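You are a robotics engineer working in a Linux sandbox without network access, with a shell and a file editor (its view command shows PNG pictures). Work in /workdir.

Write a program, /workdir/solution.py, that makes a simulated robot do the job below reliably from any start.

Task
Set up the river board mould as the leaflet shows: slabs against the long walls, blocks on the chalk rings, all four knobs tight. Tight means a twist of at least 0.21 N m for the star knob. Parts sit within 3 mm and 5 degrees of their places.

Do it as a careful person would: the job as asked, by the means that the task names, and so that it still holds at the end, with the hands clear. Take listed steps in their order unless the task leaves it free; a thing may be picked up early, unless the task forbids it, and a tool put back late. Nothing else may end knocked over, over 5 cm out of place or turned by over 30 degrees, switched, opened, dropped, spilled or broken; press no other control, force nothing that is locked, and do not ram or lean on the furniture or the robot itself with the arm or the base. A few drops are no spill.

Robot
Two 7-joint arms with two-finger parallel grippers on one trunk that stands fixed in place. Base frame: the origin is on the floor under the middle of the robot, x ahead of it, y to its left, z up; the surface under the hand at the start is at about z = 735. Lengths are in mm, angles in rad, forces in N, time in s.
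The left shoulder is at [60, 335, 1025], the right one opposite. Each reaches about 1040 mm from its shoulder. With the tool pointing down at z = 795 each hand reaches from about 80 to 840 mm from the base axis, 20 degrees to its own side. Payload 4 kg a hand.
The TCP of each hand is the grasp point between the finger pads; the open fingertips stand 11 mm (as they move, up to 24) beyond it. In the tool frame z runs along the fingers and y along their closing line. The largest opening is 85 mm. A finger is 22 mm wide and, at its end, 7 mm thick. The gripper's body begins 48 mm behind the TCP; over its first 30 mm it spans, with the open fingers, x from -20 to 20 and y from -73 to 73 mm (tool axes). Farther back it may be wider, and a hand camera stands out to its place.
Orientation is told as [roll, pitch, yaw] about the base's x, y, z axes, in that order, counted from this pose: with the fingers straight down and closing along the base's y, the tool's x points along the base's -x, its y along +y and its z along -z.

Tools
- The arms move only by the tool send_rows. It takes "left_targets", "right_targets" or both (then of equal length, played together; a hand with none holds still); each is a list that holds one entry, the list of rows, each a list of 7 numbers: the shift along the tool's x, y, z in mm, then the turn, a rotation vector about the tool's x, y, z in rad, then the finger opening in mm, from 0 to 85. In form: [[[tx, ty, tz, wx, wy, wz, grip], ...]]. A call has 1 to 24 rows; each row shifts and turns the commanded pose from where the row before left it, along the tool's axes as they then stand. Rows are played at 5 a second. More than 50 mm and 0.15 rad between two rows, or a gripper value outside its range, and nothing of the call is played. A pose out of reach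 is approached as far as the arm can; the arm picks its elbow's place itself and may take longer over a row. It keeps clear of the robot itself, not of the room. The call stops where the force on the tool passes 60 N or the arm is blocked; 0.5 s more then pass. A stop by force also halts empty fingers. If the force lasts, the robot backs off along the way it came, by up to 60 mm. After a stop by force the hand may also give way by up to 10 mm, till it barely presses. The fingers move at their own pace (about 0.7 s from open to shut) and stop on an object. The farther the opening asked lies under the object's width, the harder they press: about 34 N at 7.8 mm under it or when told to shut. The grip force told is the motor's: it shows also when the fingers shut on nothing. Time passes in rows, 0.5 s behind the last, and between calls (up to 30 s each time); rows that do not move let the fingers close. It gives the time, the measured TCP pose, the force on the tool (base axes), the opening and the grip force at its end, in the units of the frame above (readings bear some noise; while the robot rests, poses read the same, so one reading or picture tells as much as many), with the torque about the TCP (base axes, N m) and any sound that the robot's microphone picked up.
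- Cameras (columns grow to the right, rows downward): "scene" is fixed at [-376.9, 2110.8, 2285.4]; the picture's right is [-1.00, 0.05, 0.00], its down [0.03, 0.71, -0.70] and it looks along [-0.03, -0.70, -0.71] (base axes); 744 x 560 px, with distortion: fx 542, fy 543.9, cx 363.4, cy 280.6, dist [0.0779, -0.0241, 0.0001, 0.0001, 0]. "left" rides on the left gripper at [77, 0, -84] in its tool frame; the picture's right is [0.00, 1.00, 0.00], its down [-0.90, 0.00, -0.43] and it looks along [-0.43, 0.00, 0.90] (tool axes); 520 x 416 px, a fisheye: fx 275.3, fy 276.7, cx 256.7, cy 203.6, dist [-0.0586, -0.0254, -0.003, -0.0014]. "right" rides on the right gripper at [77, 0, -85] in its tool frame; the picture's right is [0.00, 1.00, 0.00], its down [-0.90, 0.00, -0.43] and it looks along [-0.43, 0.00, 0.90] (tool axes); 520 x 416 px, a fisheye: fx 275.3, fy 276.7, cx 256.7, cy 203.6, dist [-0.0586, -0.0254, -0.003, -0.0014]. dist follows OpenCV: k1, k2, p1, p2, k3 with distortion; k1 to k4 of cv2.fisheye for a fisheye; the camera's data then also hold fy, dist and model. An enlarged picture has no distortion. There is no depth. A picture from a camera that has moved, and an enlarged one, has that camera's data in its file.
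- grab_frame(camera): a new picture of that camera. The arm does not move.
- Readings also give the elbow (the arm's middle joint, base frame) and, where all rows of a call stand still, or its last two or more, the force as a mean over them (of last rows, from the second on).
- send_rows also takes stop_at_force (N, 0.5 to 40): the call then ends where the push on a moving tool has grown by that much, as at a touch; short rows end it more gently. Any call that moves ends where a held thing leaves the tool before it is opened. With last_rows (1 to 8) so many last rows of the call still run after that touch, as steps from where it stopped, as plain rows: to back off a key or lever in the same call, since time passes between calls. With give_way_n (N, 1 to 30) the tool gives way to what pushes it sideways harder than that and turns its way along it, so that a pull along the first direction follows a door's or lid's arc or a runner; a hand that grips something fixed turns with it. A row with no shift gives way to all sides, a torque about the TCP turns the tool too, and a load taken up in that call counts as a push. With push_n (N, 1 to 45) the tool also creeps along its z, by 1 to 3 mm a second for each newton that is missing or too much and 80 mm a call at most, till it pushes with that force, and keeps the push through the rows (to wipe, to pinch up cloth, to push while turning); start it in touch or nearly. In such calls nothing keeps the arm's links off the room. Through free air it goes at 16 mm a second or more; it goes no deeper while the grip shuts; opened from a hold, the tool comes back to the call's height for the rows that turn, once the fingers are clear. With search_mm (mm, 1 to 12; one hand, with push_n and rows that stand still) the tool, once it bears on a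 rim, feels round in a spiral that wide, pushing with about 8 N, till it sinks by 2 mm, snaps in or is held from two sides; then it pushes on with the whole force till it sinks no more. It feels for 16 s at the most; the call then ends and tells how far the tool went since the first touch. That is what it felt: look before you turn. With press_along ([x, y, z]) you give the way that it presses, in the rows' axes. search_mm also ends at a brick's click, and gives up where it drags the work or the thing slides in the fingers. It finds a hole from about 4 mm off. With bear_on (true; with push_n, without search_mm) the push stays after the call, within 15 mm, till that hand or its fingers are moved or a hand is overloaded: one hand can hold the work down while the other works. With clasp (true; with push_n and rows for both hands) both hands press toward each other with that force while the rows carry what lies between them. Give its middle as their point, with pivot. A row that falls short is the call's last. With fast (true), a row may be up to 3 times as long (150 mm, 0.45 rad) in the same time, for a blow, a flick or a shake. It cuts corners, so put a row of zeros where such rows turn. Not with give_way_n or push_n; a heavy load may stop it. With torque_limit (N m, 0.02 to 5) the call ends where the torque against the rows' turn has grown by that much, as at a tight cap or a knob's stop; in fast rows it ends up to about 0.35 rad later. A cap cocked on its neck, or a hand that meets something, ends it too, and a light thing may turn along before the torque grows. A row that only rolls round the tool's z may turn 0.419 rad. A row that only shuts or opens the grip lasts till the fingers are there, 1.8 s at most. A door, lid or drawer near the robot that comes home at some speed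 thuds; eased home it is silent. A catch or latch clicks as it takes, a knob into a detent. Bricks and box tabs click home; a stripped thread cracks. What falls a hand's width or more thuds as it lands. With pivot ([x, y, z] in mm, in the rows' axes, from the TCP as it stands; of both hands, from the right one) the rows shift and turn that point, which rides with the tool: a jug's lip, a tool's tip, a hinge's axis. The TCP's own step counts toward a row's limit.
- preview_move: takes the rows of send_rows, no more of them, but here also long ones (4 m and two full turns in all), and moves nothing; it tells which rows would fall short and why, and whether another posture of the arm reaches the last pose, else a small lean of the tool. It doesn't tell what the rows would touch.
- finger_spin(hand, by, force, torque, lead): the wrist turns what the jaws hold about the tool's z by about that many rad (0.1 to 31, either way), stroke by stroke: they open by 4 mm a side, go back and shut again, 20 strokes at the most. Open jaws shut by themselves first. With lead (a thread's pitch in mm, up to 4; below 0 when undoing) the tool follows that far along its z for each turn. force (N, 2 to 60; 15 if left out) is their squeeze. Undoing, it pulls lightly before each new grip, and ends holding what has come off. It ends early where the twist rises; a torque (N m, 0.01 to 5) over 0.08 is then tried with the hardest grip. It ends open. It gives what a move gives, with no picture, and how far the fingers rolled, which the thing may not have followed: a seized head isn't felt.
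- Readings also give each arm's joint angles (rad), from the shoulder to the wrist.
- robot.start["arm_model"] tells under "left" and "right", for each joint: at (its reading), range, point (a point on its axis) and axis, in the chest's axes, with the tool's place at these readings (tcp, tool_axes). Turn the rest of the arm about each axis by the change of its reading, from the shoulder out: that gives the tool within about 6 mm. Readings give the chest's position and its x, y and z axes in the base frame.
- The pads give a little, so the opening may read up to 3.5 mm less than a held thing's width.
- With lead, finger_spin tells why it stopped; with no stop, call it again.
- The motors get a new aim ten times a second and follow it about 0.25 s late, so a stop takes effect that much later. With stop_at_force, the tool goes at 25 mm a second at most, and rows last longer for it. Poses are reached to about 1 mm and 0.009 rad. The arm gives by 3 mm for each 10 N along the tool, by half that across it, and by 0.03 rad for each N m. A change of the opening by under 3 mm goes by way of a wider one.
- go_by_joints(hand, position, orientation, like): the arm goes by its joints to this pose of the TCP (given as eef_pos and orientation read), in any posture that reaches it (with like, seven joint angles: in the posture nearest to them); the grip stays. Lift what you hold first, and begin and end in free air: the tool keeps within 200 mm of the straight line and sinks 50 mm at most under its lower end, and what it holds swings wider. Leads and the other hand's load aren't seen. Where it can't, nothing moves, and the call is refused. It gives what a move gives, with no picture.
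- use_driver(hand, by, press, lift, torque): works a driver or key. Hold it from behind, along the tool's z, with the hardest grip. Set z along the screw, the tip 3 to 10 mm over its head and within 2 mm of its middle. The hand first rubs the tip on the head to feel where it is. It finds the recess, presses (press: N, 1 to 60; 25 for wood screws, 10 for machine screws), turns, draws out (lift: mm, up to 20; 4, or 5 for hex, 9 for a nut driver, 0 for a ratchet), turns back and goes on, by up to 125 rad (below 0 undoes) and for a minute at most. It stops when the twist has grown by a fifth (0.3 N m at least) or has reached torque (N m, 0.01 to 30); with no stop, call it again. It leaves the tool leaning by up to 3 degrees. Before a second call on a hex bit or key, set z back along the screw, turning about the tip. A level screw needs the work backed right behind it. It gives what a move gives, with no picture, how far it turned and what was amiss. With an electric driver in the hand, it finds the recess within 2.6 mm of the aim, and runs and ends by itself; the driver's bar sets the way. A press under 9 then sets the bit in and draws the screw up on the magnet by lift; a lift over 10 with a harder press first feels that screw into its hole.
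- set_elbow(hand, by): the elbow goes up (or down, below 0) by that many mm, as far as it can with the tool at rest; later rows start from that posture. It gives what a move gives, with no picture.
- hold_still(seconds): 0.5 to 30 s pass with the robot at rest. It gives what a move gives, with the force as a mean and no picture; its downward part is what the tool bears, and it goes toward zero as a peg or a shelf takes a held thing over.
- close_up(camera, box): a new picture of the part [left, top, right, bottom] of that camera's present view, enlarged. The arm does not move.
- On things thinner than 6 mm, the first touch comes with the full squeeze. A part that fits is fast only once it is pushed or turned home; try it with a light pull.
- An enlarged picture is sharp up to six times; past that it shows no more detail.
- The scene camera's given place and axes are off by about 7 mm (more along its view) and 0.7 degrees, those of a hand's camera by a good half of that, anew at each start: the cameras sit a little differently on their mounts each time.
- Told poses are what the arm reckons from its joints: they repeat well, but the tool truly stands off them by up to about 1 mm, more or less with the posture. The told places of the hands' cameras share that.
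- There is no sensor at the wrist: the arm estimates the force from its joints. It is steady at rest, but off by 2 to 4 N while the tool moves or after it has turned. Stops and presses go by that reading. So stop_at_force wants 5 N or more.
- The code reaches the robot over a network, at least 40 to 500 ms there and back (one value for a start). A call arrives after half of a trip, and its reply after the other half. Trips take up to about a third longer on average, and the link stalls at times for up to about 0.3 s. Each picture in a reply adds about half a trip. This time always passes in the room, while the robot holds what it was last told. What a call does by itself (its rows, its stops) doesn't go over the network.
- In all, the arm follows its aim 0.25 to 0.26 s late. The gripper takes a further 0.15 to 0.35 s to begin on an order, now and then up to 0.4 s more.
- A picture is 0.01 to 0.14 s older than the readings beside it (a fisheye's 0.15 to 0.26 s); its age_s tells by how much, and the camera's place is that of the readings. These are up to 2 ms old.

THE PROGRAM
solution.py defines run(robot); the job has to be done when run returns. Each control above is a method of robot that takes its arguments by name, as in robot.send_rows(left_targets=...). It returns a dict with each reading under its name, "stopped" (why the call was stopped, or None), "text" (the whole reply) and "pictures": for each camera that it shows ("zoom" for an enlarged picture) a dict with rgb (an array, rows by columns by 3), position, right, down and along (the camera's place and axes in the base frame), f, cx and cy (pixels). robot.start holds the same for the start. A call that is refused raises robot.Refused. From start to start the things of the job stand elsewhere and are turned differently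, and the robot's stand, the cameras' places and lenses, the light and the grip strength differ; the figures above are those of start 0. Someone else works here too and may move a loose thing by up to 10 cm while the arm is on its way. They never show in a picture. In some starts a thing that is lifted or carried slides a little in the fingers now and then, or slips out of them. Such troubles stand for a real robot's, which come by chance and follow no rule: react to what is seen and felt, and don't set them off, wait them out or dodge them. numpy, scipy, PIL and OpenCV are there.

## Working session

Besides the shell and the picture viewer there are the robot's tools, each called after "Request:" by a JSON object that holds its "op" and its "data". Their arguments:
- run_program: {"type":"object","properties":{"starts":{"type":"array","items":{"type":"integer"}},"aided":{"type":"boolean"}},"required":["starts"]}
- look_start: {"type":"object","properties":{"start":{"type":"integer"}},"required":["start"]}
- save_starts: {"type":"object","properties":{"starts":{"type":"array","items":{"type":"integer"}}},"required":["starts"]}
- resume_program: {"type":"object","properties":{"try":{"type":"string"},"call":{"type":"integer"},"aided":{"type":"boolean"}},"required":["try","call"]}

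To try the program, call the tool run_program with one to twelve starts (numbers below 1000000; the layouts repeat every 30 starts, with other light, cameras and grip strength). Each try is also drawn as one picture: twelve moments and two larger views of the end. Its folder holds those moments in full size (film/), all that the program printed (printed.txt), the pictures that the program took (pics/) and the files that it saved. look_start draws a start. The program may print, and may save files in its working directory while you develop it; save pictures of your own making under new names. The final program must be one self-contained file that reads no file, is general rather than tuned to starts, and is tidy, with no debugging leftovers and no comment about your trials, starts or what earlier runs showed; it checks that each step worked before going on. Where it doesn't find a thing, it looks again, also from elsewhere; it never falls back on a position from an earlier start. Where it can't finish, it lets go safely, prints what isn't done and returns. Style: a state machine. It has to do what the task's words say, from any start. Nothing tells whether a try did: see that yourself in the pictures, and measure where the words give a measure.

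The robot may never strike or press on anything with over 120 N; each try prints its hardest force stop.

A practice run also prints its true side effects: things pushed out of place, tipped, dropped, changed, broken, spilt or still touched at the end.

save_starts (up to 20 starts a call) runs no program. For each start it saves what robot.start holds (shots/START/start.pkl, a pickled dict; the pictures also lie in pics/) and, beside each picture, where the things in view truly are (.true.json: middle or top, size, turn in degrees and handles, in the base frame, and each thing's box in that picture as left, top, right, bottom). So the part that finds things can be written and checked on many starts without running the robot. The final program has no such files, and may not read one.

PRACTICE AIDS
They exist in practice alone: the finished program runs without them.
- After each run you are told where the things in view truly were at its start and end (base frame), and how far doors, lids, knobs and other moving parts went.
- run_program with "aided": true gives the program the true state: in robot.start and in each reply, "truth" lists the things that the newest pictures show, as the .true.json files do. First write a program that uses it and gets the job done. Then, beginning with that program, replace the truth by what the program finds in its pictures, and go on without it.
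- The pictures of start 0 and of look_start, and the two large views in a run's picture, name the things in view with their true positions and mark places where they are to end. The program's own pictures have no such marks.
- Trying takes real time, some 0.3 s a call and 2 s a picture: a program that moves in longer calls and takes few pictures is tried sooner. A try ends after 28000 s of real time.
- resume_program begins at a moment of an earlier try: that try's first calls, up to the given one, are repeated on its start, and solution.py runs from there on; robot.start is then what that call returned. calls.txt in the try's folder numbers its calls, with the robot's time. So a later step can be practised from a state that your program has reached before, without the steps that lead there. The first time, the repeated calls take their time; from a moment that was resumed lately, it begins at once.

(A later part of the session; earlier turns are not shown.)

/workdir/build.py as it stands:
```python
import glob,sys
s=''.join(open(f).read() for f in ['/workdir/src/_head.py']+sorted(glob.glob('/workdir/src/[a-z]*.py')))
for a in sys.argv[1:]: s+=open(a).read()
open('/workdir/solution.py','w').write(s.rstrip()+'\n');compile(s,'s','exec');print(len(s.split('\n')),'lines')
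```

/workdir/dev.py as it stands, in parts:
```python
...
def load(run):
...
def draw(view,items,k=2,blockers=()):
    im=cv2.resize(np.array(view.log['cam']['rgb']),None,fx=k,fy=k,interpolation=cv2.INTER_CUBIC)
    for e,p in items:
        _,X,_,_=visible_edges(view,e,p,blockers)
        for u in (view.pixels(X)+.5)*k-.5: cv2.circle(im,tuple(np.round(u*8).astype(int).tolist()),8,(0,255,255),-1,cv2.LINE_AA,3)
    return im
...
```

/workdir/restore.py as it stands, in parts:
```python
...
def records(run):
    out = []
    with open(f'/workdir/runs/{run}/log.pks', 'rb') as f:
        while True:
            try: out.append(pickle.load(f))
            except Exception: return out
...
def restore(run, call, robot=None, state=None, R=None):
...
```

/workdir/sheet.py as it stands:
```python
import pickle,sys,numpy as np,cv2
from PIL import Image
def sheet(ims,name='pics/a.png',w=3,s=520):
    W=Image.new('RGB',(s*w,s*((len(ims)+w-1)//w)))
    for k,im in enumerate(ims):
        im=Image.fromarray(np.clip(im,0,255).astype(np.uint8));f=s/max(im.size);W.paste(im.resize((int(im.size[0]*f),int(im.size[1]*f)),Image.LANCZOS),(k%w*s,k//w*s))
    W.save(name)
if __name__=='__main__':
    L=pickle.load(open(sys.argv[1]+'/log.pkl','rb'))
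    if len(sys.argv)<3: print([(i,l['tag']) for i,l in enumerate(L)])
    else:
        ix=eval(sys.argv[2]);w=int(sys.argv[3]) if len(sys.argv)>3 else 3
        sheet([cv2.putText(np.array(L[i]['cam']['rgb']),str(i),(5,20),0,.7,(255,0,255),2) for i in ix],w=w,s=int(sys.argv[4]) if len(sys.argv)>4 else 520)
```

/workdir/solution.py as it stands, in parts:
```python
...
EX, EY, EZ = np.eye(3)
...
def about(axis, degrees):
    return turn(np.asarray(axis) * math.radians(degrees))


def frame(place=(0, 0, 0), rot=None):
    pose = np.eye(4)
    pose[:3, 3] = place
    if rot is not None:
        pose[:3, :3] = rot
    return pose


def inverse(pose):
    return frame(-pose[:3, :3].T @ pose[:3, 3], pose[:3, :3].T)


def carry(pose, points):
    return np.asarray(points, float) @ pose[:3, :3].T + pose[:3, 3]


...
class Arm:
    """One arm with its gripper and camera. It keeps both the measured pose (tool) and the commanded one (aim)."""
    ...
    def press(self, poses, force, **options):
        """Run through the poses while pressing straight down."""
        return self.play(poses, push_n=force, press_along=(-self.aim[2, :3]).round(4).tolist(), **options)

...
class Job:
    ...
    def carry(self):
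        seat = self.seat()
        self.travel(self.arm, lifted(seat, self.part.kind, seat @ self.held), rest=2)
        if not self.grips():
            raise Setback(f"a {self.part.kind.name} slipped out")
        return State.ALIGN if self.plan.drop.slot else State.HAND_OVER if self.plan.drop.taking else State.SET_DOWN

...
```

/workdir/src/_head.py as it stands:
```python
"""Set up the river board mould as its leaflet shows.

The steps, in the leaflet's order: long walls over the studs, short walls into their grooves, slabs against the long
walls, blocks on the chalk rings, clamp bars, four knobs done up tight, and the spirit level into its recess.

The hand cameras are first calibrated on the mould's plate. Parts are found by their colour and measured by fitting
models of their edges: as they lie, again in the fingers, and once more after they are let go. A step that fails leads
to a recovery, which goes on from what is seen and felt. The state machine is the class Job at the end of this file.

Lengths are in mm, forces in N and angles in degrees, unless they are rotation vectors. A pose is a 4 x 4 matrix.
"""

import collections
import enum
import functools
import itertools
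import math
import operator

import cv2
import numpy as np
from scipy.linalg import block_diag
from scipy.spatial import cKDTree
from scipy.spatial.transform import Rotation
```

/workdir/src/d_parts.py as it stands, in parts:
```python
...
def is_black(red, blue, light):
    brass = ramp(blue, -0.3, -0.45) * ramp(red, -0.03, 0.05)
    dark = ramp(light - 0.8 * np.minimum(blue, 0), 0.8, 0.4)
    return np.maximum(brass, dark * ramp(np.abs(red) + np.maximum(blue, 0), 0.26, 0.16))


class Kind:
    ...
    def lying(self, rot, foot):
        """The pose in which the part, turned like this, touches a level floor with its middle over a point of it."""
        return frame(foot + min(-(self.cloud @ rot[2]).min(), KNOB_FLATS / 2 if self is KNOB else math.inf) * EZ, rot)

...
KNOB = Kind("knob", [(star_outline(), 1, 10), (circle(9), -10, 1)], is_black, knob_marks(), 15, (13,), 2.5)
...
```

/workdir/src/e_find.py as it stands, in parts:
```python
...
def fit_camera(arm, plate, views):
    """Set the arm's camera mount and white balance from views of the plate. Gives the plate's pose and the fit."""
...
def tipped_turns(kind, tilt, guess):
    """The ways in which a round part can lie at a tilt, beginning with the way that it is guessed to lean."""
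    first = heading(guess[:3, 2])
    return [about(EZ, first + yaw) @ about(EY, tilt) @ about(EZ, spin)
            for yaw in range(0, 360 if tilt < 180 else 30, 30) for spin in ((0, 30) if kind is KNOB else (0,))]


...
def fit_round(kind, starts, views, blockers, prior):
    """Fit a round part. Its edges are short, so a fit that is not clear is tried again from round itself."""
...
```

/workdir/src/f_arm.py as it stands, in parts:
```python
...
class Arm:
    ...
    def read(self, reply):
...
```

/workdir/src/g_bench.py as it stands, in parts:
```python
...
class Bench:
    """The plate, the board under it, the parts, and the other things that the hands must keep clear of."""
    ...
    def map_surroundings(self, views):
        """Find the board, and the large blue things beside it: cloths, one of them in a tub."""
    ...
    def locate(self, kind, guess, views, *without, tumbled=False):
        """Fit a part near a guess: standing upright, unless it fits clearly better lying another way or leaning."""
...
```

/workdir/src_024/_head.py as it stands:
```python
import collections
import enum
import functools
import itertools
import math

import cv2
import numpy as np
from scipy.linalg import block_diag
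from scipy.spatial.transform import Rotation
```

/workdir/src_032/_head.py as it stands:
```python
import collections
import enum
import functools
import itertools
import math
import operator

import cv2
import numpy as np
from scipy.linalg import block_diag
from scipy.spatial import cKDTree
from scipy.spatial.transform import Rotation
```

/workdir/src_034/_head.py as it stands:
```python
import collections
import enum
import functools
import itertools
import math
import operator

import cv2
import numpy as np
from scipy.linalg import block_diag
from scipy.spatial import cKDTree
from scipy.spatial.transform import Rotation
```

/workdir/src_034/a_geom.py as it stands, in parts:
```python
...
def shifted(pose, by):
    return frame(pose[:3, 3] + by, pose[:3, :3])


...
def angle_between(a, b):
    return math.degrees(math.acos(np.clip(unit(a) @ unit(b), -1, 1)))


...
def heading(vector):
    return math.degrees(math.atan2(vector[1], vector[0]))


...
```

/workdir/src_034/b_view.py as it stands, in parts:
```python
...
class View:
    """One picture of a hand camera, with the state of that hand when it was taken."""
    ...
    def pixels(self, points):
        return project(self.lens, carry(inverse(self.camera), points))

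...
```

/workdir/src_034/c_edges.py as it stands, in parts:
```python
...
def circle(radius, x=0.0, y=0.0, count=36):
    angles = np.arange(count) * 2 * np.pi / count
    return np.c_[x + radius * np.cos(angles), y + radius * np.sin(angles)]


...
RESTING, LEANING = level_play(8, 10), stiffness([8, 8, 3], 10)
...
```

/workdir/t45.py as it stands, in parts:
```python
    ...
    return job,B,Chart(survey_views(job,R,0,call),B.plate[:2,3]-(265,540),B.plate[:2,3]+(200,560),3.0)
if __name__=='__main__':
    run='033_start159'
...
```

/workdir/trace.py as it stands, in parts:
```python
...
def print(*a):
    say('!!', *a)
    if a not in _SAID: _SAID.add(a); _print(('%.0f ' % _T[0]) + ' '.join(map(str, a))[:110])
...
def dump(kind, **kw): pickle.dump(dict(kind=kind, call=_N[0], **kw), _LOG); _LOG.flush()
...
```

View /workdir/pics/a.png

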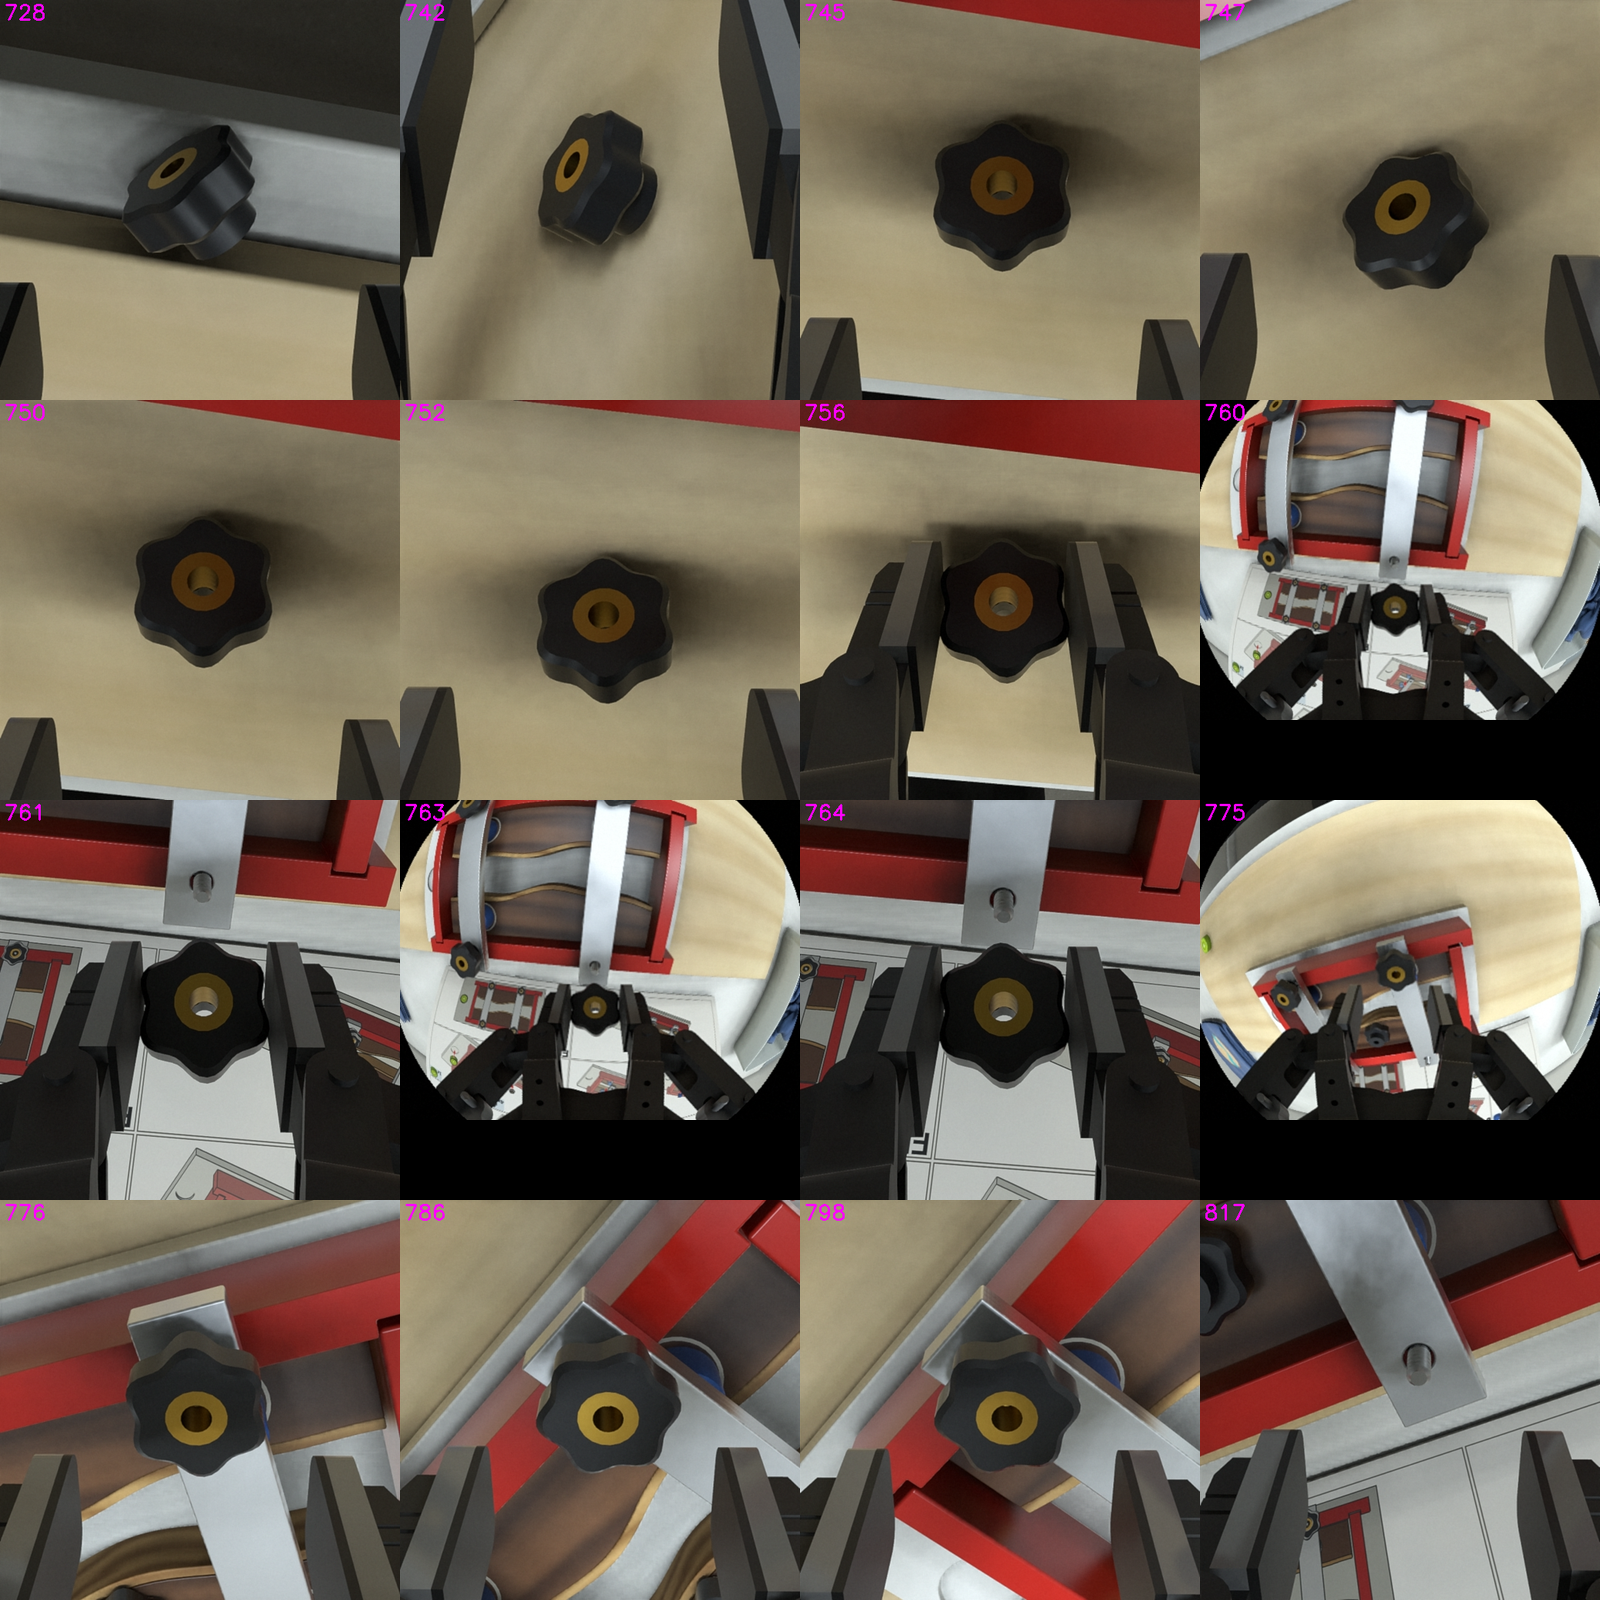

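```bash
cd /workdir; cat > t53.py <<'E'
import re,glob
n=0;S=[]
for f in sorted(glob.glob('runs/03[34]_*/out.txt')+glob.glob('runs/027_*/out.txt')):
    L=open(f).read().split('\n')
    for i,l in enumerate(L):
        if l.startswith('== START_THREAD'):
            n+=1;calls=[]
            for m in L[i+1:i+9]:
                if m.startswith('=='): break
                if m.startswith(' #'): calls.append(m)
            t0=float(l.split(' t ')[1])
            if len(calls)>1: S.append((f[5:17],calls[0].split()[0],round(float(calls[0].split()[1])-t0),calls[0].split('] ')[-1][:260]))
print(n,len(S));print(*S,sep='\n')
E
python t53.py | cut -c1-330; grep -A12 -m1 "== INSERT #4[0-9][0-9]" runs/034_start186/out.txt | cut -c1-420
```

```text
116 7
('027_start151', '#328', 3, '| stopped in row 2 (left hand): it sank and bears again, or is held from two sides; the commanded pose is now the measured one')
('027_start163', '#354', 4, '| stopped in row 2 (right hand): it sank and bears again, or is held from two sides; the commanded pose is now the measured one')
('027_start167', '#669', 4, '| stopped in row 2 (left hand): it sank and bears again, or is held from two sides; the commanded pose is now the measured one')
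('033_start155', '#329', 3, '| stopped in row 2 (right hand): it sank and bears again, or is held from two sides; the commanded pose is now the measured one')
('033_start162', '#449', 18, 'the left tool went since the first touch: [0.2, 0.5, -0.3]')
('033_start164', '#328', 17, 'the left tool went since the first touch: [-2.1, -0.1, -0.6]')
('034_start165', '#395', 18, 'the left tool went since the first touch: [-0.6, 0.3, -0.8]')
== INSERT #418 t 771
 #419 773.4 sink<insert l [511.4, -48.9, 857.4] [0.004, 0.009, -1.22] F [0.8, -0.8, -1.3] M [0.19, 0.06, -0.02] gap 27.6 41.6 q [ 0.82  0.83  0.23  1.22 -0.18  1.12 -2.5 ] head pan, tilt: [-0.309, 0.998]
     err [ 0.22 -0.04 -0.08] [0.07 0.02 0.15] 7
    knob [-67.65  54.91  89.73] yaw -131.4 up [  0.35   0.74 100.  ] r0.87 None | plate [ 578.36 -105.21  769.  ] yaw -0.5 up  
   cpu 0.0
== START_THREAD #419 t 773
 #420 778.5 press<start_thread l [512.3, -50.2, 854.5] [-0.002, 0.009, 1.92] F [0.0, 5.6, 5.6] M [-0.62, 0.37, 0.1] gap 27.6 40.4 q [ 0.45  0.89 -0.5   1.21  0.42  1.13  0.25] head pan, tilt: [-0.309, 0.998]
     err [ 1.67  0.29 -2.98] [ 0.04 -0.34  0.06] 22
    knob [-65.99  55.31  65.02] yaw 48.5 up [ -0.57  -0.05 100.  ] r0.87 near left knob | plate [ 578.36 -105.21  769.  ] yaw -0.5 up  turned 0 h 5.0
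   cpu 0.0
== SPIN #420 t 778
 #421 780.3 grip<take_hold l [512.4, -50.1, 854.4] [0.0, 0.009, 1.92] F [0.1, 4.0, 0.3] M [-0.65, 0.26, 0.04] gap 41.6 0.0 q [ 0.45  0.89 -0.5   1.21  0.42  1.13  0.25] head pan, tilt: [-0.309, 0.998]
     err [ 0.1  0.1 -0.1] [-0.04  0.11 -0.  ] 1
```

```bash
cd /workdir; cp solution.py final_035.py; cat > tmp_b.py <<'E'

import types
def run(robot):
    from PIL import Image
    np.set_printoptions(precision=2, suppress=True)
    def tell(tag, r): print(tag, r['time'], r['right_eef_pos'], r['right_orientation'], r['right_force'], r['right_moment'], r['right_finger_gap'], r['right_grasp_force'], [l[:200] for l in r['text'].split('\n') if l and not l.startswith(('time','left','right','chest','head'))])
    tell('start', robot.start)
    g = robot.grab_frame(camera='right'); robot.start = dict(robot.start, pictures=g['pictures'])
    arm = Arm(robot, 'right'); arm.opening = 31.9 - 12
    r0 = arm.read
    def rd(r): r0(r); tell('', r)
    arm.read = rd
    zoom = lambda: robot.close_up(camera='right', box=[190, 200, 330, 340])
    zoom()
    arm.press([arm.aim] * 2, 6, search_mm=3); zoom()
    axis = frame(carry(arm.tool, [0, 0, 20]))
    for k in range(3):
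        arm.press([axis @ frame(rot=about(EZ, -a)) @ inverse(axis) @ arm.aim for a in np.linspace(0, 60, 9)[1:]], 5); zoom()
E
python build.py tmp_b.py
```

```text
2402 lines
```

Request:
{"op": "resume_program", "data": {"try": "035_start202", "call": 708}}

```text
start 202: the program ran to its end; ended at 1784 s after 10 calls; force stops 0; side effects: rm knob1 is still touched; picture: runs/036_start202/film.png
truly, at the start (base frame, mm): long mould wall middle [490.0, 175.0, 773.0], turned -180.0 degrees; short mould wall middle [389.0, 273.0, 773.0], turned 0.0 degrees; live-edge walnut slab middle [510.0, -232.0, 764.0], turned 0.0 degrees; clamp bar middle [510.0, 325.0, 758.0], turned 0.0 degrees; long mould wall middle [490.0, 225.0, 773.0], turned -180.0 degrees; short mould wall middle [551.0, 273.0, 773.0], turned 0.0 degrees; live-edge walnut slab middle [510.0, -312.0, 764.0], turned 0.0 degrees; clamp bar middle [510.0, -381.0, 758.0], turned 0.0 degrees; hold-down block middle [400.0, 100.0, 762.0], turned -90.0 degrees; hold-down block middle [400.0, 42.0, 762.0], turned -90.0 degrees; hold-down block middle [396.0, -83.0, 762.0], turned 69.0 degrees; hold-down block middle [383.0, -189.0, 762.0], turned -104.0 degrees; round spirit level middle [360.0, -284.0, 760.0], turned 85.0 degrees; star knob middle [338.0, 95.0, 763.0], turned -90.0 degrees; star knob middle [290.0, -36.0, 749.0], turned 136.0 degrees; star knob middle [310.0, -87.0, 763.0], turned -34.0 degrees
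truly, at the end (base frame, mm): long mould wall middle [595.0, -5.0, 789.0], turned 90.0 degrees; short mould wall middle [527.0, -113.0, 789.0], turned 0.0 degrees; live-edge walnut slab middle [490.0, -4.0, 780.0], turned -90.0 degrees; clamp bar middle [527.0, 51.0, 814.0], turned -180.0 degrees; long mould wall middle [458.0, -5.0, 789.0], turned -90.0 degrees; short mould wall middle [527.0, 103.0, 789.0], turned 0.0 degrees; live-edge walnut slab middle [563.0, -4.0, 780.0], turned 90.0 degrees; clamp bar middle [527.0, -59.0, 814.0], turned 0.0 degrees; hold-down block middle [485.0, -60.0, 800.0], turned -92.0 degrees; hold-down block middle [485.0, 51.0, 800.0], turned -92.0 degrees; hold-down block middle [569.0, 51.0, 800.0], turned 71.0 degrees; hold-down block middle [569.0, -59.0, 800.0], turned 170.0 degrees; round spirit level middle [360.0, -284.0, 760.0], turned 85.0 degrees; star knob middle [458.0, 50.0, 829.0], turned -99.0 degrees; star knob middle [590.0, 64.0, 837.0], turned 143.0 degrees; star knob middle [459.0, -60.0, 829.0], turned 80.0 degrees
start 1765.1 [596.0, 50.0, 859.4] [0.016, 0.002, 0.096] [-0.2, 1.9, 4.2] [-0.22, -0.06, 0.04] 31.5 34.9 []
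 1776.3 [602.5, 56.4, 854.0] [0.016, 0.0, 0.079] [1.9, 0.9, 6.1] [-0.38, -0.17, -0.07] 31.5 34.9 ['the right tool went since the first touch: [6.5, 6.1, -5.3]']
 1778.7 [605.0, 50.8, 855.4] [0.021, -0.012, -0.972] [3.4, -2.6, 4.2] [-0.76, -0.21, 0.26] 31.5 34.6 []
 1781.2 [593.9, 57.9, 858.3] [0.009, -0.01, -2.014] [-0.8, 6.7, 3.1] [-0.82, -0.13, 0.34] 31.5 34.5 []
 1783.6 [598.9, 65.6, 855.0] [0.007, -0.014, -3.058] [-1.1, 4.7, 4.5] [-0.58, -0.11, 0.35] 31.5 34.8 []
```

```bash
cd /workdir; ls runs/036_start202/pics | grep png | tail -7 | tr '\n' ' '; python - <<'E'
import glob,numpy as np
from PIL import Image
from sheet import sheet
F=sorted(glob.glob('runs/036_start202/pics/*.png'))[-6:]
sheet([np.array(Image.open(f).convert('RGB')) for f in F],w=3,s=480)
E
```

```text
768_right.png 769_zoom.png 771_zoom.png 773_zoom.png 775_zoom.png 777_zoom.png 
```

View /workdir/pics/a.png

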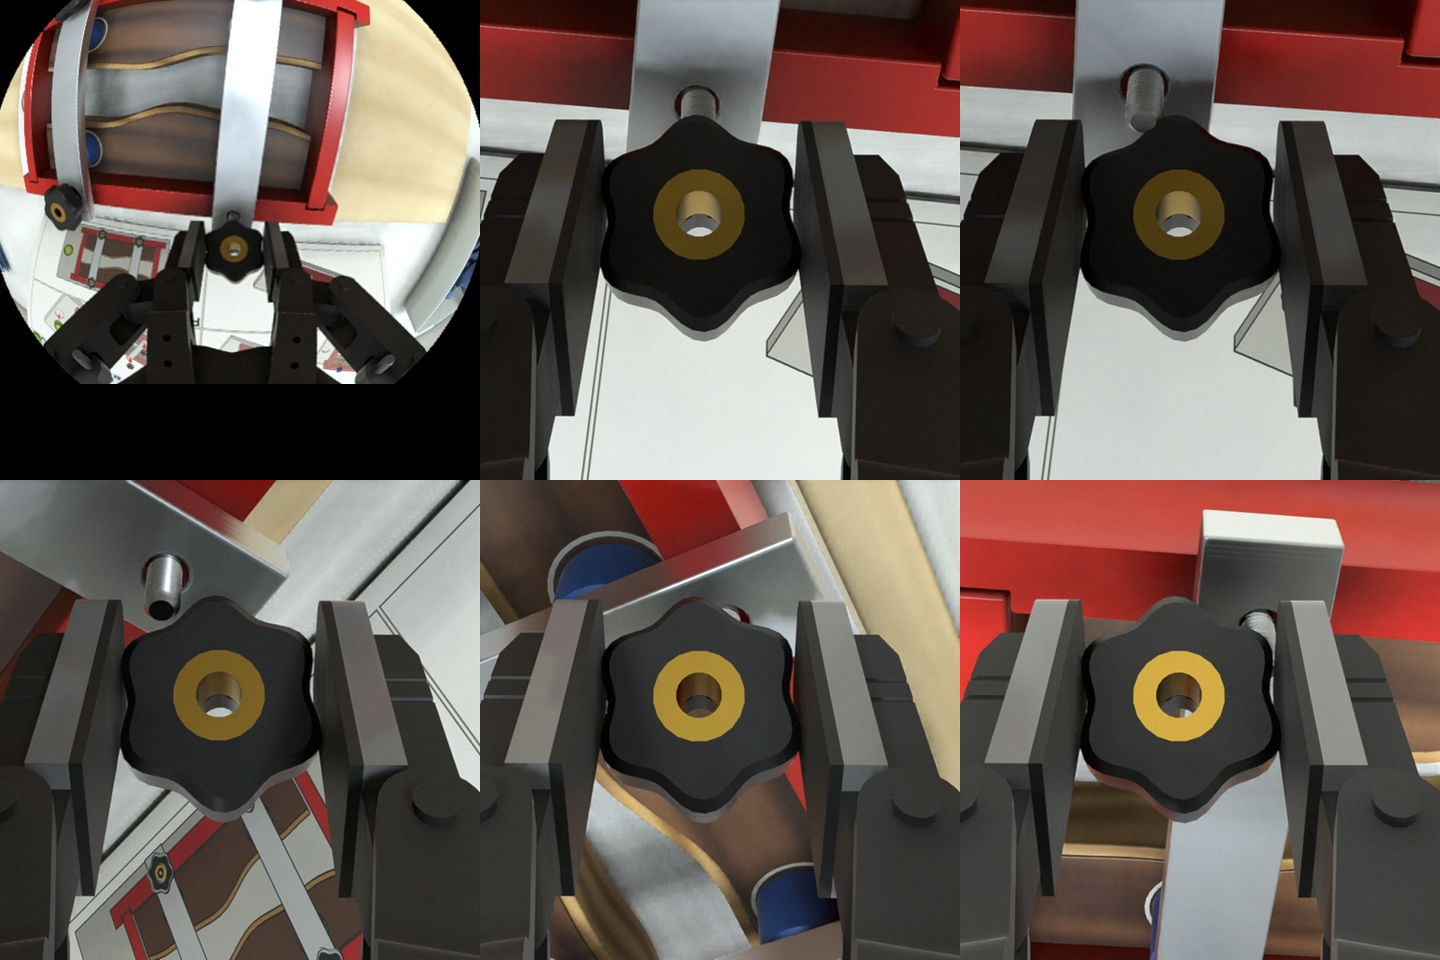

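```bash
cd /workdir; cat > offl.py <<'E'
from dev import *
from PIL import Image
def pic(run,n):
    f=glob.glob(f'runs/{run}/pics/{n:03d}_*.png'); f=[x for x in f if 'scene' not in x]
    return [dict(json.load(open(x[:-3]+'json')),rgb=np.array(Image.open(x).convert('RGB')),name=x) for x in f]
def arm_of(side,seed=0):
    d=pickle.load(open(f'/workdir/shots/{seed}/start.pkl','rb'))
    return Arm(types.SimpleNamespace(start=d),side)
E
ls runs/035_start202/pics | grep png | head -46 | tr '\n' ' '; cat runs/035_start202/pics/000_right.json; ls shots | tr '\n' ' '
```

```text
000_left.png 000_right.png 000_scene.png 004_left.png 005_zoom.png 007_left.png 008_zoom.png 011_left.png 012_zoom.png 016_left.png 020_left.png 022_left.png 026_left.png 028_left.png 032_right.png 033_zoom.png 036_right.png 037_zoom.png 039_right.png 040_zoom.png 044_right.png 048_right.png 050_right.png 054_right.png 056_right.png 060_left.png 065_left.png 069_left.png 071_left.png 079_left.png 082_left.png 086_left.png 090_left.png 092_left.png 100_left.png 103_left.png 107_left.png 111_left.png 116_left.png 119_left.png 121_left.png 126_left.png 129_left.png 131_left.png 139_left.png 142_left.png {"position": [406.8, -246.7, 1143.6], "right": [0.0009, 1.0, 0.0], "down": [0.9023, -0.0008, 0.4312], "along": [0.4312, -0.0004, -0.9023], "f": 275.3, "cx": 256.7, "cy": 203.6, "fy": 276.7, "dist": [-0.0586, -0.0254, -0.003, -0.0014], "model": "fisheye", "age_s": 0.224}0 1 10 11 12 13 14 15 16 17 18 19 2 20 21 22 23 24 25 26 27 28 29 3 30 31 32 33 34 35 36 37 38 39 4 5 6 7 8 9 
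```

Request:
{"op": "save_starts", "data": {"starts": [202]}}

```text
shots/202: start.pkl, pics/000_scene.true.json, pics/000_right.true.json, pics/000_left.true.json
```

```bash
cd /workdir; cat > t54.py <<'E'
from offl import *
run='035_start202';arm=arm_of('right',202);arm.gap=85
def V(n,gap=None):
    if gap: arm.gap=gap
    v=View(pic(run,n)[0],arm);v.log=dict(cam=pic(run,n)[0]);return v
cal=[V(n) for n in (32,33,36,37,39,40)]
plate,q=fit_camera(arm,frame([528,-4,769]),cal);print(pz(plate),q)
bench=Bench(plate);bench.map_surroundings([V(n) for n in (32,36,39,44,48,50,54,56)]);print(pz(bench.board))
pickle.dump((arm.mount,arm.white,plate,bench.board),open('c202.pkl','wb'))
for n in (742,745,747,750,752,756,761):
    v=V(n,48 if n<756 else 31.5);t=v.tool
    c=v.camera; p=c[:3,3]+c[:3,2]*(c[2,3]-766)/-c[2,2]
    print(n,'tool',t[:3,3],t[:3,2],'aim',p)
E
python t54.py
```

```text
[529.54  -4.93 769.  ] yaw -0.53 up [ -0.  -0. 100.] 0.9315814025637918
[469.92 -45.09 753.  ] yaw -0.25 up [ -0.  -0. 100.]
742 tool [382.39   6.48 866.74] [ 0.43 -0.75 -0.5 ] aim [437.23 -91.37 766.  ]
745 tool [393.25  -3.53 836.1 ] [-0.21 -0.03 -0.98] aim [384.27  -5.91 766.  ]
747 tool [391.51  -1.76 835.31] [ 0.16 -0.07 -0.99] aim [407.24  -9.56 766.  ]
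750 tool [392.44  -3.53 836.51] [-0.21 -0.03 -0.98] aim [383.21  -5.88 766.  ]
752 tool [395.06  -3.36 833.96] [-0. -0. -1.] aim [401.93  -3.71 766.  ]
756 tool [395.03  -3.42 784.23] [-0. -0. -1.] aim [425.48  -1.17 766.  ]
761 tool [594.36  50.43 893.91] [-0.    0.02 -1.  ] aim [615.15  55.05 766.  ]
```

```bash
cd /workdir; cat > t55.py <<'E'
from offl import *
run='035_start202';arm=arm_of('right',202)
arm.mount,arm.white,plate,board=pickle.load(open('c202.pkl','rb'));bench=Bench(plate);bench.board=board
def V(n,gap):
    arm.gap=gap;v=View(pic(run,n)[0],arm);v.log=dict(cam=pic(run,n)[0]);return v
W={n:V(n,48 if n<756 else 31.5) for n in (742,745,747,750,752,756,761)}
g=frame([393,-4,763])
def tilt(p): return round(angle_between(p[:3,2],EZ)),round(heading(p[:3,2]))
ims=[]
for ns in ([742],[745],[747],[750],[752],[745,742],[747,745,742],[752,750,747,745]):
    vs=[W[n] for n in ns];out=[]
    st=fit_round(KNOB,bench.lying(KNOB,[about(EZ,s) for s in (0,20,40)],g),vs,[],RESTING)
    fs=[st]
    for t in (57,90):
        fs.append(fit_round(KNOB,[shifted(p,(-3,-3,0)*p[:3,2]) for p in bench.lying(KNOB,tipped_turns(KNOB,t,g),g)],vs,[],RESTING))
    print(ns,[(f[0][:3,3],tilt(f[0]),round(f[1],2)) for f in fs],'=>',(lambda f:(tilt(f[0]),round(f[1],2)))(bench.locate(KNOB,g,vs)))
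    if len(ns)==1: ims+=[draw(vs[0],[(KNOB.edges,f[0])]) for f in fs[:2]]
sheet(ims,w=4,s=400)
E
python t55.py
```

```text
[742] [(array([392.37,  -4.3 , 763.  ]), (0, 66), np.float64(0.37)), (array([388.14,  -4.63, 765.96]), (57, 9), np.float64(0.6)), (array([385.55,  -5.89, 766.8 ]), (90, 34), np.float64(0.49))] => ((57, 9), np.float64(0.6))
[745] [(array([396.06,  -3.18, 763.  ]), (0, 20), np.float64(0.59)), (array([387.3 ,  -4.79, 766.07]), (57, 11), np.float64(0.61)), (array([390.58,   0.66, 766.8 ]), (90, -85), np.float64(0.58))] => ((0, 20), np.float64(0.59))
[747] [(array([396.38,  -3.35, 763.  ]), (0, -123), np.float64(0.48)), (array([387.36,  -4.55, 766.07]), (57, 8), np.float64(0.66)), (array([389.47,   0.48, 766.8 ]), (90, -95), np.float64(0.53))] => ((57, 8), np.float64(0.66))
[750] [(array([396.08,  -3.28, 763.  ]), (0, 19), np.float64(0.59)), (array([387.34,  -4.9 , 766.07]), (57, 11), np.float64(0.62)), (array([390.86,   0.49, 766.8 ]), (90, -86), np.float64(0.58))] => ((0, 19), np.float64(0.59))
[752] [(array([396.33,  -3.25, 762.99]), (0, -103), np.float64(0.65)), (array([387.42,  -4.35, 766.07]), (57, 7), np.float64(0.66)), (array([393.78,  -5.28, 766.8 ]), (90, 169), np.float64(0.56))] => ((0, -103), np.float64(0.65))
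[745, 742] [(array([395.93,  -3.21, 762.99]), (0, -5), np.float64(0.47)), (array([387.34,  -4.84, 766.08]), (57, 11), np.float64(0.53)), (array([390.54,   0.5 , 766.8 ]), (90, -84), np.float64(0.5))] => ((57, 11), np.float64(0.53))
[747, 745, 742] [(array([396.05,  -3.25, 762.99]), (0, 5), np.float64(0.46)), (array([387.35,  -4.76, 766.07]), (57, 10), np.float64(0.57)), (array([393.21,  -2.03, 766.8 ]), (90, -153), np.float64(0.48))] => ((57, 10), np.float64(0.57))
[752, 750, 747, 745] [(array([396.24,  -3.24, 762.99]), (0, 60), np.float64(0.57)), (array([387.35,  -4.52, 766.08]), (57, 8), np.float64(0.64)), (array([393.32,  -2.  , 766.8 ]), (90, -153), np.float64(0.5))] => ((57, 8), np.float64(0.64))
```

View /workdir/pics/a.png

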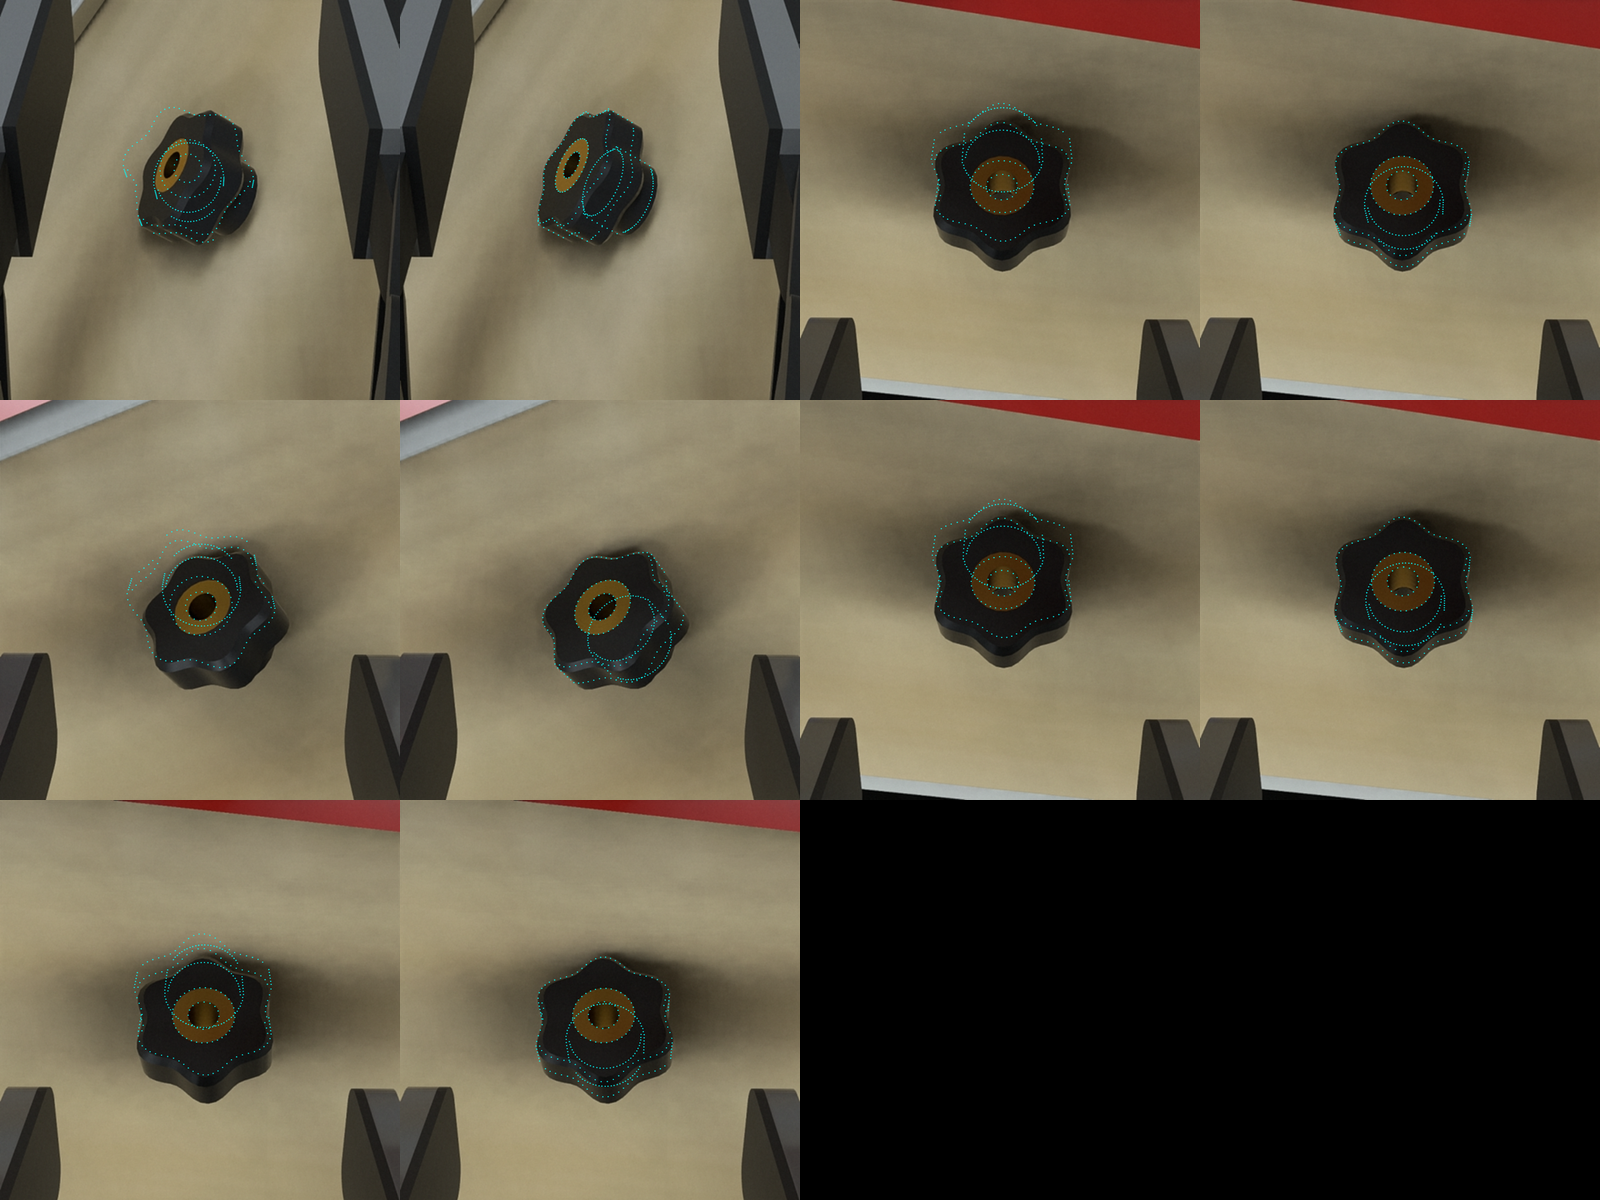

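```bash
cd /workdir; cat > t56.py <<'E'
from dev import *
exec(open('restore.py').read())
import sys
out=[]
for run in sys.argv[2:]:
    R=records(run);V={l['number']:l for l in R if l['kind']=='view'}
    for rec in R:
        if rec['kind']=='job' and rec['state']=='GRASP':
            job,st,_=restore(run,rec['call'],None,'GRASP',R)
            if job.part.kind is KNOB and job.part.views:
                b=job.bench;v=job.part.views[0]
                out.append(dict(run=run,call=rec['call'],pose=job.part.pose,rating=job.part.rating,plate=b.plate,board=b.board,log=v.log,mount=v.arm.mount,white=v.arm.white))
pickle.dump(out,open(sys.argv[1],'wb'));print(len(out))
E
(python t56.py k1.pkl $(ls runs | grep -E "^034_") & python t56.py k2.pkl $(ls runs | grep -E "^033_" | grep -v -E "156|157|158|159"); wait) 2>&1 | tail -5
```

```text
29
51
```

```bash
cd /workdir; cat > t57.py <<'E'
from offl import *
import sys
def cover(kind,pose,view):
    pix=view.pixels(carry(pose,kind.cloud));m=np.zeros(view.clear.shape,np.uint8)
    for z in (kind.cloud[:,2]>0.9,(kind.cloud[:,2]<1.1)&(np.hypot(*kind.cloud[:,:2].T)<9.1)):
        cv2.fillConvexPoly(m,cv2.convexHull(np.round(pix[z]).astype(np.int32)),1)
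    m=(m>0)&(view.clear>0);b=kind.colour(*view.tint)
    return b[m].sum(),m.sum()
def hyp(bench,g,v):
    fs=[fit_round(KNOB,bench.lying(KNOB,[about(EZ,s) for s in (0,20,40)],g),[v],[],RESTING)]
    for t in (57,90):
        fs.append(fit_round(KNOB,[shifted(p,(-3,-3,0)*p[:3,2]) for p in bench.lying(KNOB,tipped_turns(KNOB,t,g),g)],[v],[],RESTING))
    return fs
cases=[]
if sys.argv[1]=='k2.pkl':
    run='035_start202';arm=arm_of('right',202)
    arm.mount,arm.white,plate,board=pickle.load(open('c202.pkl','rb'));bench=Bench(plate);bench.board=board
    for n in (742,745,747,750,752):
        arm.gap=48;v=View(pic(run,n)[0],arm);v.log=dict(cam=pic(run,n)[0]);cases.append((f'202/{n}',57,v.log['cam'],48,arm.told_mount,arm.mount,arm.white,plate,board,hyp(bench,frame([393,-4,763]),v)))
for c in pickle.load(open(sys.argv[1],'rb')):
    l=c['log'];arm=types.SimpleNamespace(told_mount=l['told_mount'],mount=c['mount'],white=c['white'],gap=l['gap'])
    v=View(l['cam'],arm);bench=Bench(c['plate']);bench.board=c['board']
    cases.append((c['run'][9:]+'/%d'%c['call'],round(angle_between(c['pose'][:3,2],EZ)),l['cam'],l['gap'],l['told_mount'],c['mount'],c['white'],c['plate'],c['board'],hyp(bench,c['pose'],v)))
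pickle.dump(cases,open('h'+sys.argv[1],'wb'))
E
time (python t57.py k1.pkl & python t57.py k2.pkl; wait); cat > t58.py <<'E'
from dev import *
C=pickle.load(open('hk2.pkl','rb'))+pickle.load(open('hk1.pkl','rb'))
def view(c):
    v=View(c[2],types.SimpleNamespace(told_mount=c[4],mount=c[5],white=c[6],gap=c[3]));v.log=dict(cam=c[2]);return v
def mask(pose,view):
    m=np.zeros(view.clear.shape,np.uint8)
    for p in np.round(view.pixels(carry(pose,KNOB.cloud*.95))).astype(int): cv2.circle(m,tuple(p.tolist()),3,1,-1)
    return (cv2.morphologyEx(m,cv2.MORPH_CLOSE,np.ones((7,7),np.uint8))>0)&(view.clear>0)
if __name__=='__main__':
  for c in C:
    v=view(c);b=is_black(*v.tint);M=[mask(f[0],v) for f in c[9]];A=M[0].sum()
    print(c[0],c[1],*['%.2f'%f[1] for f in c[9]],'|',*['%.2f'%((2*b[m]-1).sum()/A) for m in M],end='   ;   ' if C.index(c)%2==0 else '\n') if 0 else print(c[0],c[1],*['%.2f'%f[1] for f in c[9]],'|',*['%.2f'%((2*b[m]-1).sum()/A) for m in M])
E
python t58.py | paste - - -
```

```text
202/742 57 0.37 0.60 0.49 | 0.60 0.77 0.53	202/745 57 0.59 0.61 0.58 | 0.66 0.81 0.61	202/747 57 0.48 0.66 0.53 | 0.48 0.85 0.60
202/750 57 0.59 0.62 0.58 | 0.66 0.82 0.62	202/752 57 0.65 0.66 0.56 | 0.62 0.87 0.81	150/312 0 0.59 0.43 0.46 | 0.85 0.62 0.70
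150/380 0 0.58 0.37 0.38 | 0.88 0.65 0.75	150/446 0 0.59 0.52 0.39 | 0.88 0.56 0.67	150/514 0 0.61 0.44 0.46 | 0.89 0.55 0.73
153/369 0 0.70 0.60 0.60 | 0.87 0.57 0.63	153/436 0 0.72 0.65 0.61 | 0.88 0.65 0.66	153/506 0 0.71 0.61 0.61 | 0.87 0.66 0.64
153/571 0 0.74 0.64 0.66 | 0.88 0.66 0.64	154/332 0 0.75 0.65 0.65 | 0.87 0.64 0.65	154/404 0 0.75 0.65 0.67 | 0.87 0.65 0.62
154/473 0 0.77 0.66 0.66 | 0.86 0.63 0.65	154/541 0 0.75 0.62 0.62 | 0.88 0.65 0.64	155/314 0 0.78 0.71 0.71 | 0.87 0.64 0.63
155/437 0 0.75 0.65 0.65 | 0.87 0.64 0.78	155/555 0 0.74 0.61 0.61 | 0.89 0.66 0.78	155/639 0 0.74 0.63 0.69 | 0.90 0.68 0.67
161/351 0 0.72 0.61 0.63 | 0.88 0.67 0.75	161/422 0 0.72 0.60 0.60 | 0.89 0.39 0.78	161/492 0 0.69 0.62 0.59 | 0.88 0.57 0.65
161/558 57 0.65 0.71 0.64 | 0.93 0.92 0.64	161/581 0 0.66 0.55 0.51 | 0.82 0.64 0.61	162/298 0 0.68 0.62 0.59 | 0.86 0.63 0.68
162/366 0 0.67 0.51 0.52 | 0.87 0.44 0.64	162/435 0 0.70 0.61 0.61 | 0.87 0.59 0.64	162/502 0 0.70 0.56 0.59 | 0.88 0.66 0.64
164/313 0 0.77 0.67 0.69 | 0.86 0.65 0.63	164/385 0 0.76 0.71 0.66 | 0.86 0.64 0.64	164/452 0 0.79 0.69 0.71 | 0.85 0.64 0.64
164/518 0 0.80 0.70 0.71 | 0.87 0.63 0.76	165/313 0 0.73 0.66 0.68 | 0.85 0.65 0.71	165/381 0 0.75 0.64 0.65 | 0.87 0.64 0.74
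165/450 0 0.75 0.60 0.64 | 0.87 0.66 0.64	165/469 0 0.73 0.62 0.60 | 0.87 0.56 0.62	165/547 0 0.70 0.56 0.59 | 0.87 0.66 0.65
166/338 0 0.72 0.56 0.61 | 0.88 0.56 0.64	166/403 0 0.70 0.62 0.60 | 0.88 0.65 0.64	166/469 0 0.72 0.60 0.59 | 0.87 0.64 0.63
166/537 0 0.75 0.62 0.63 | 0.86 0.66 0.61	171/300 0 0.73 0.62 0.62 | 0.88 0.60 0.80	171/366 0 0.69 0.53 0.57 | 0.88 0.67 0.65
171/431 0 0.73 0.63 0.65 | 0.88 0.66 0.64	171/499 0 0.73 0.61 0.63 | 0.86 0.66 0.72	172/372 0 0.60 0.46 0.47 | 0.90 0.36 0.76
172/440 0 0.59 0.42 0.44 | 0.87 0.64 0.66	172/509 0 0.61 0.41 0.44 | 0.66 0.32 0.66	172/637 90 0.47 0.54 0.59 | 0.70 0.52 0.77
172/654 57 0.33 0.65 0.42 | 0.85 0.95 0.83	172/668 0 0.60 0.43 0.42 | 0.88 0.57 0.78	173/417 0 0.63 0.50 0.55 | 0.87 0.67 0.69
173/484 0 0.65 0.45 0.48 | 0.85 0.65 0.72	173/500 0 0.61 0.50 0.42 | 0.39 0.07 0.34	173/519 0 0.62 0.40 0.46 | 0.63 0.44 0.61
173/587 0 0.63 0.48 0.53 | 0.89 0.64 0.64	173/653 0 0.66 0.49 0.48 | 0.88 0.67 0.79	175/315 0 0.68 0.51 0.50 | 0.88 0.66 0.61
175/382 0 0.68 0.54 0.59 | 0.85 0.65 0.62	175/445 0 0.68 0.55 0.55 | 0.90 0.66 0.77	175/510 90 0.50 0.57 0.65 | 0.84 0.62 0.85
175/532 0 0.65 0.56 0.51 | 0.83 0.53 0.64	186/405 0 0.70 0.58 0.53 | 0.42 0.11 0.38	186/473 0 0.74 0.65 0.67 | 0.86 0.62 0.58
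186/540 0 0.74 0.63 0.63 | 0.86 0.64 0.65	186/631 0 0.61 0.41 0.43 | 0.54 0.35 0.43	187/317 0 0.67 0.51 0.55 | 0.88 0.66 0.65
187/382 0 0.66 0.51 0.53 | 0.88 0.65 0.66	187/447 0 0.67 0.50 0.51 | 0.88 0.62 0.68	187/518 0 0.69 0.56 0.57 | 0.87 0.62 0.65
188/337 0 0.72 0.62 0.63 | 0.85 0.64 0.57	188/406 0 0.61 0.51 0.46 | 0.87 0.59 0.74	188/474 0 0.61 0.40 0.48 | 0.89 0.68 0.64
188/491 0 0.60 0.39 0.45 | 0.88 0.81 0.60	188/685 0 0.57 0.44 0.53 | 0.91 0.64 0.64	189/362 0 0.76 0.67 0.70 | 0.84 0.64 0.62
189/430 0 0.76 0.68 0.70 | 0.85 0.64 0.64	189/499 0 0.76 0.66 0.71 | 0.84 0.68 0.62	189/570 0 0.77 0.66 0.65 | 0.87 0.65 0.64
190/296 0 0.59 0.36 0.40 | 0.86 0.66 0.64	190/363 0 0.58 0.37 0.39 | 0.88 0.66 0.66	190/431 0 0.56 0.35 0.40 | 0.89 0.63 0.63
190/499 0 0.57 0.33 0.38 | 0.88 0.58 0.65		
real	1m43.654s
user	2m44.160s
sys	0m0.445s
```

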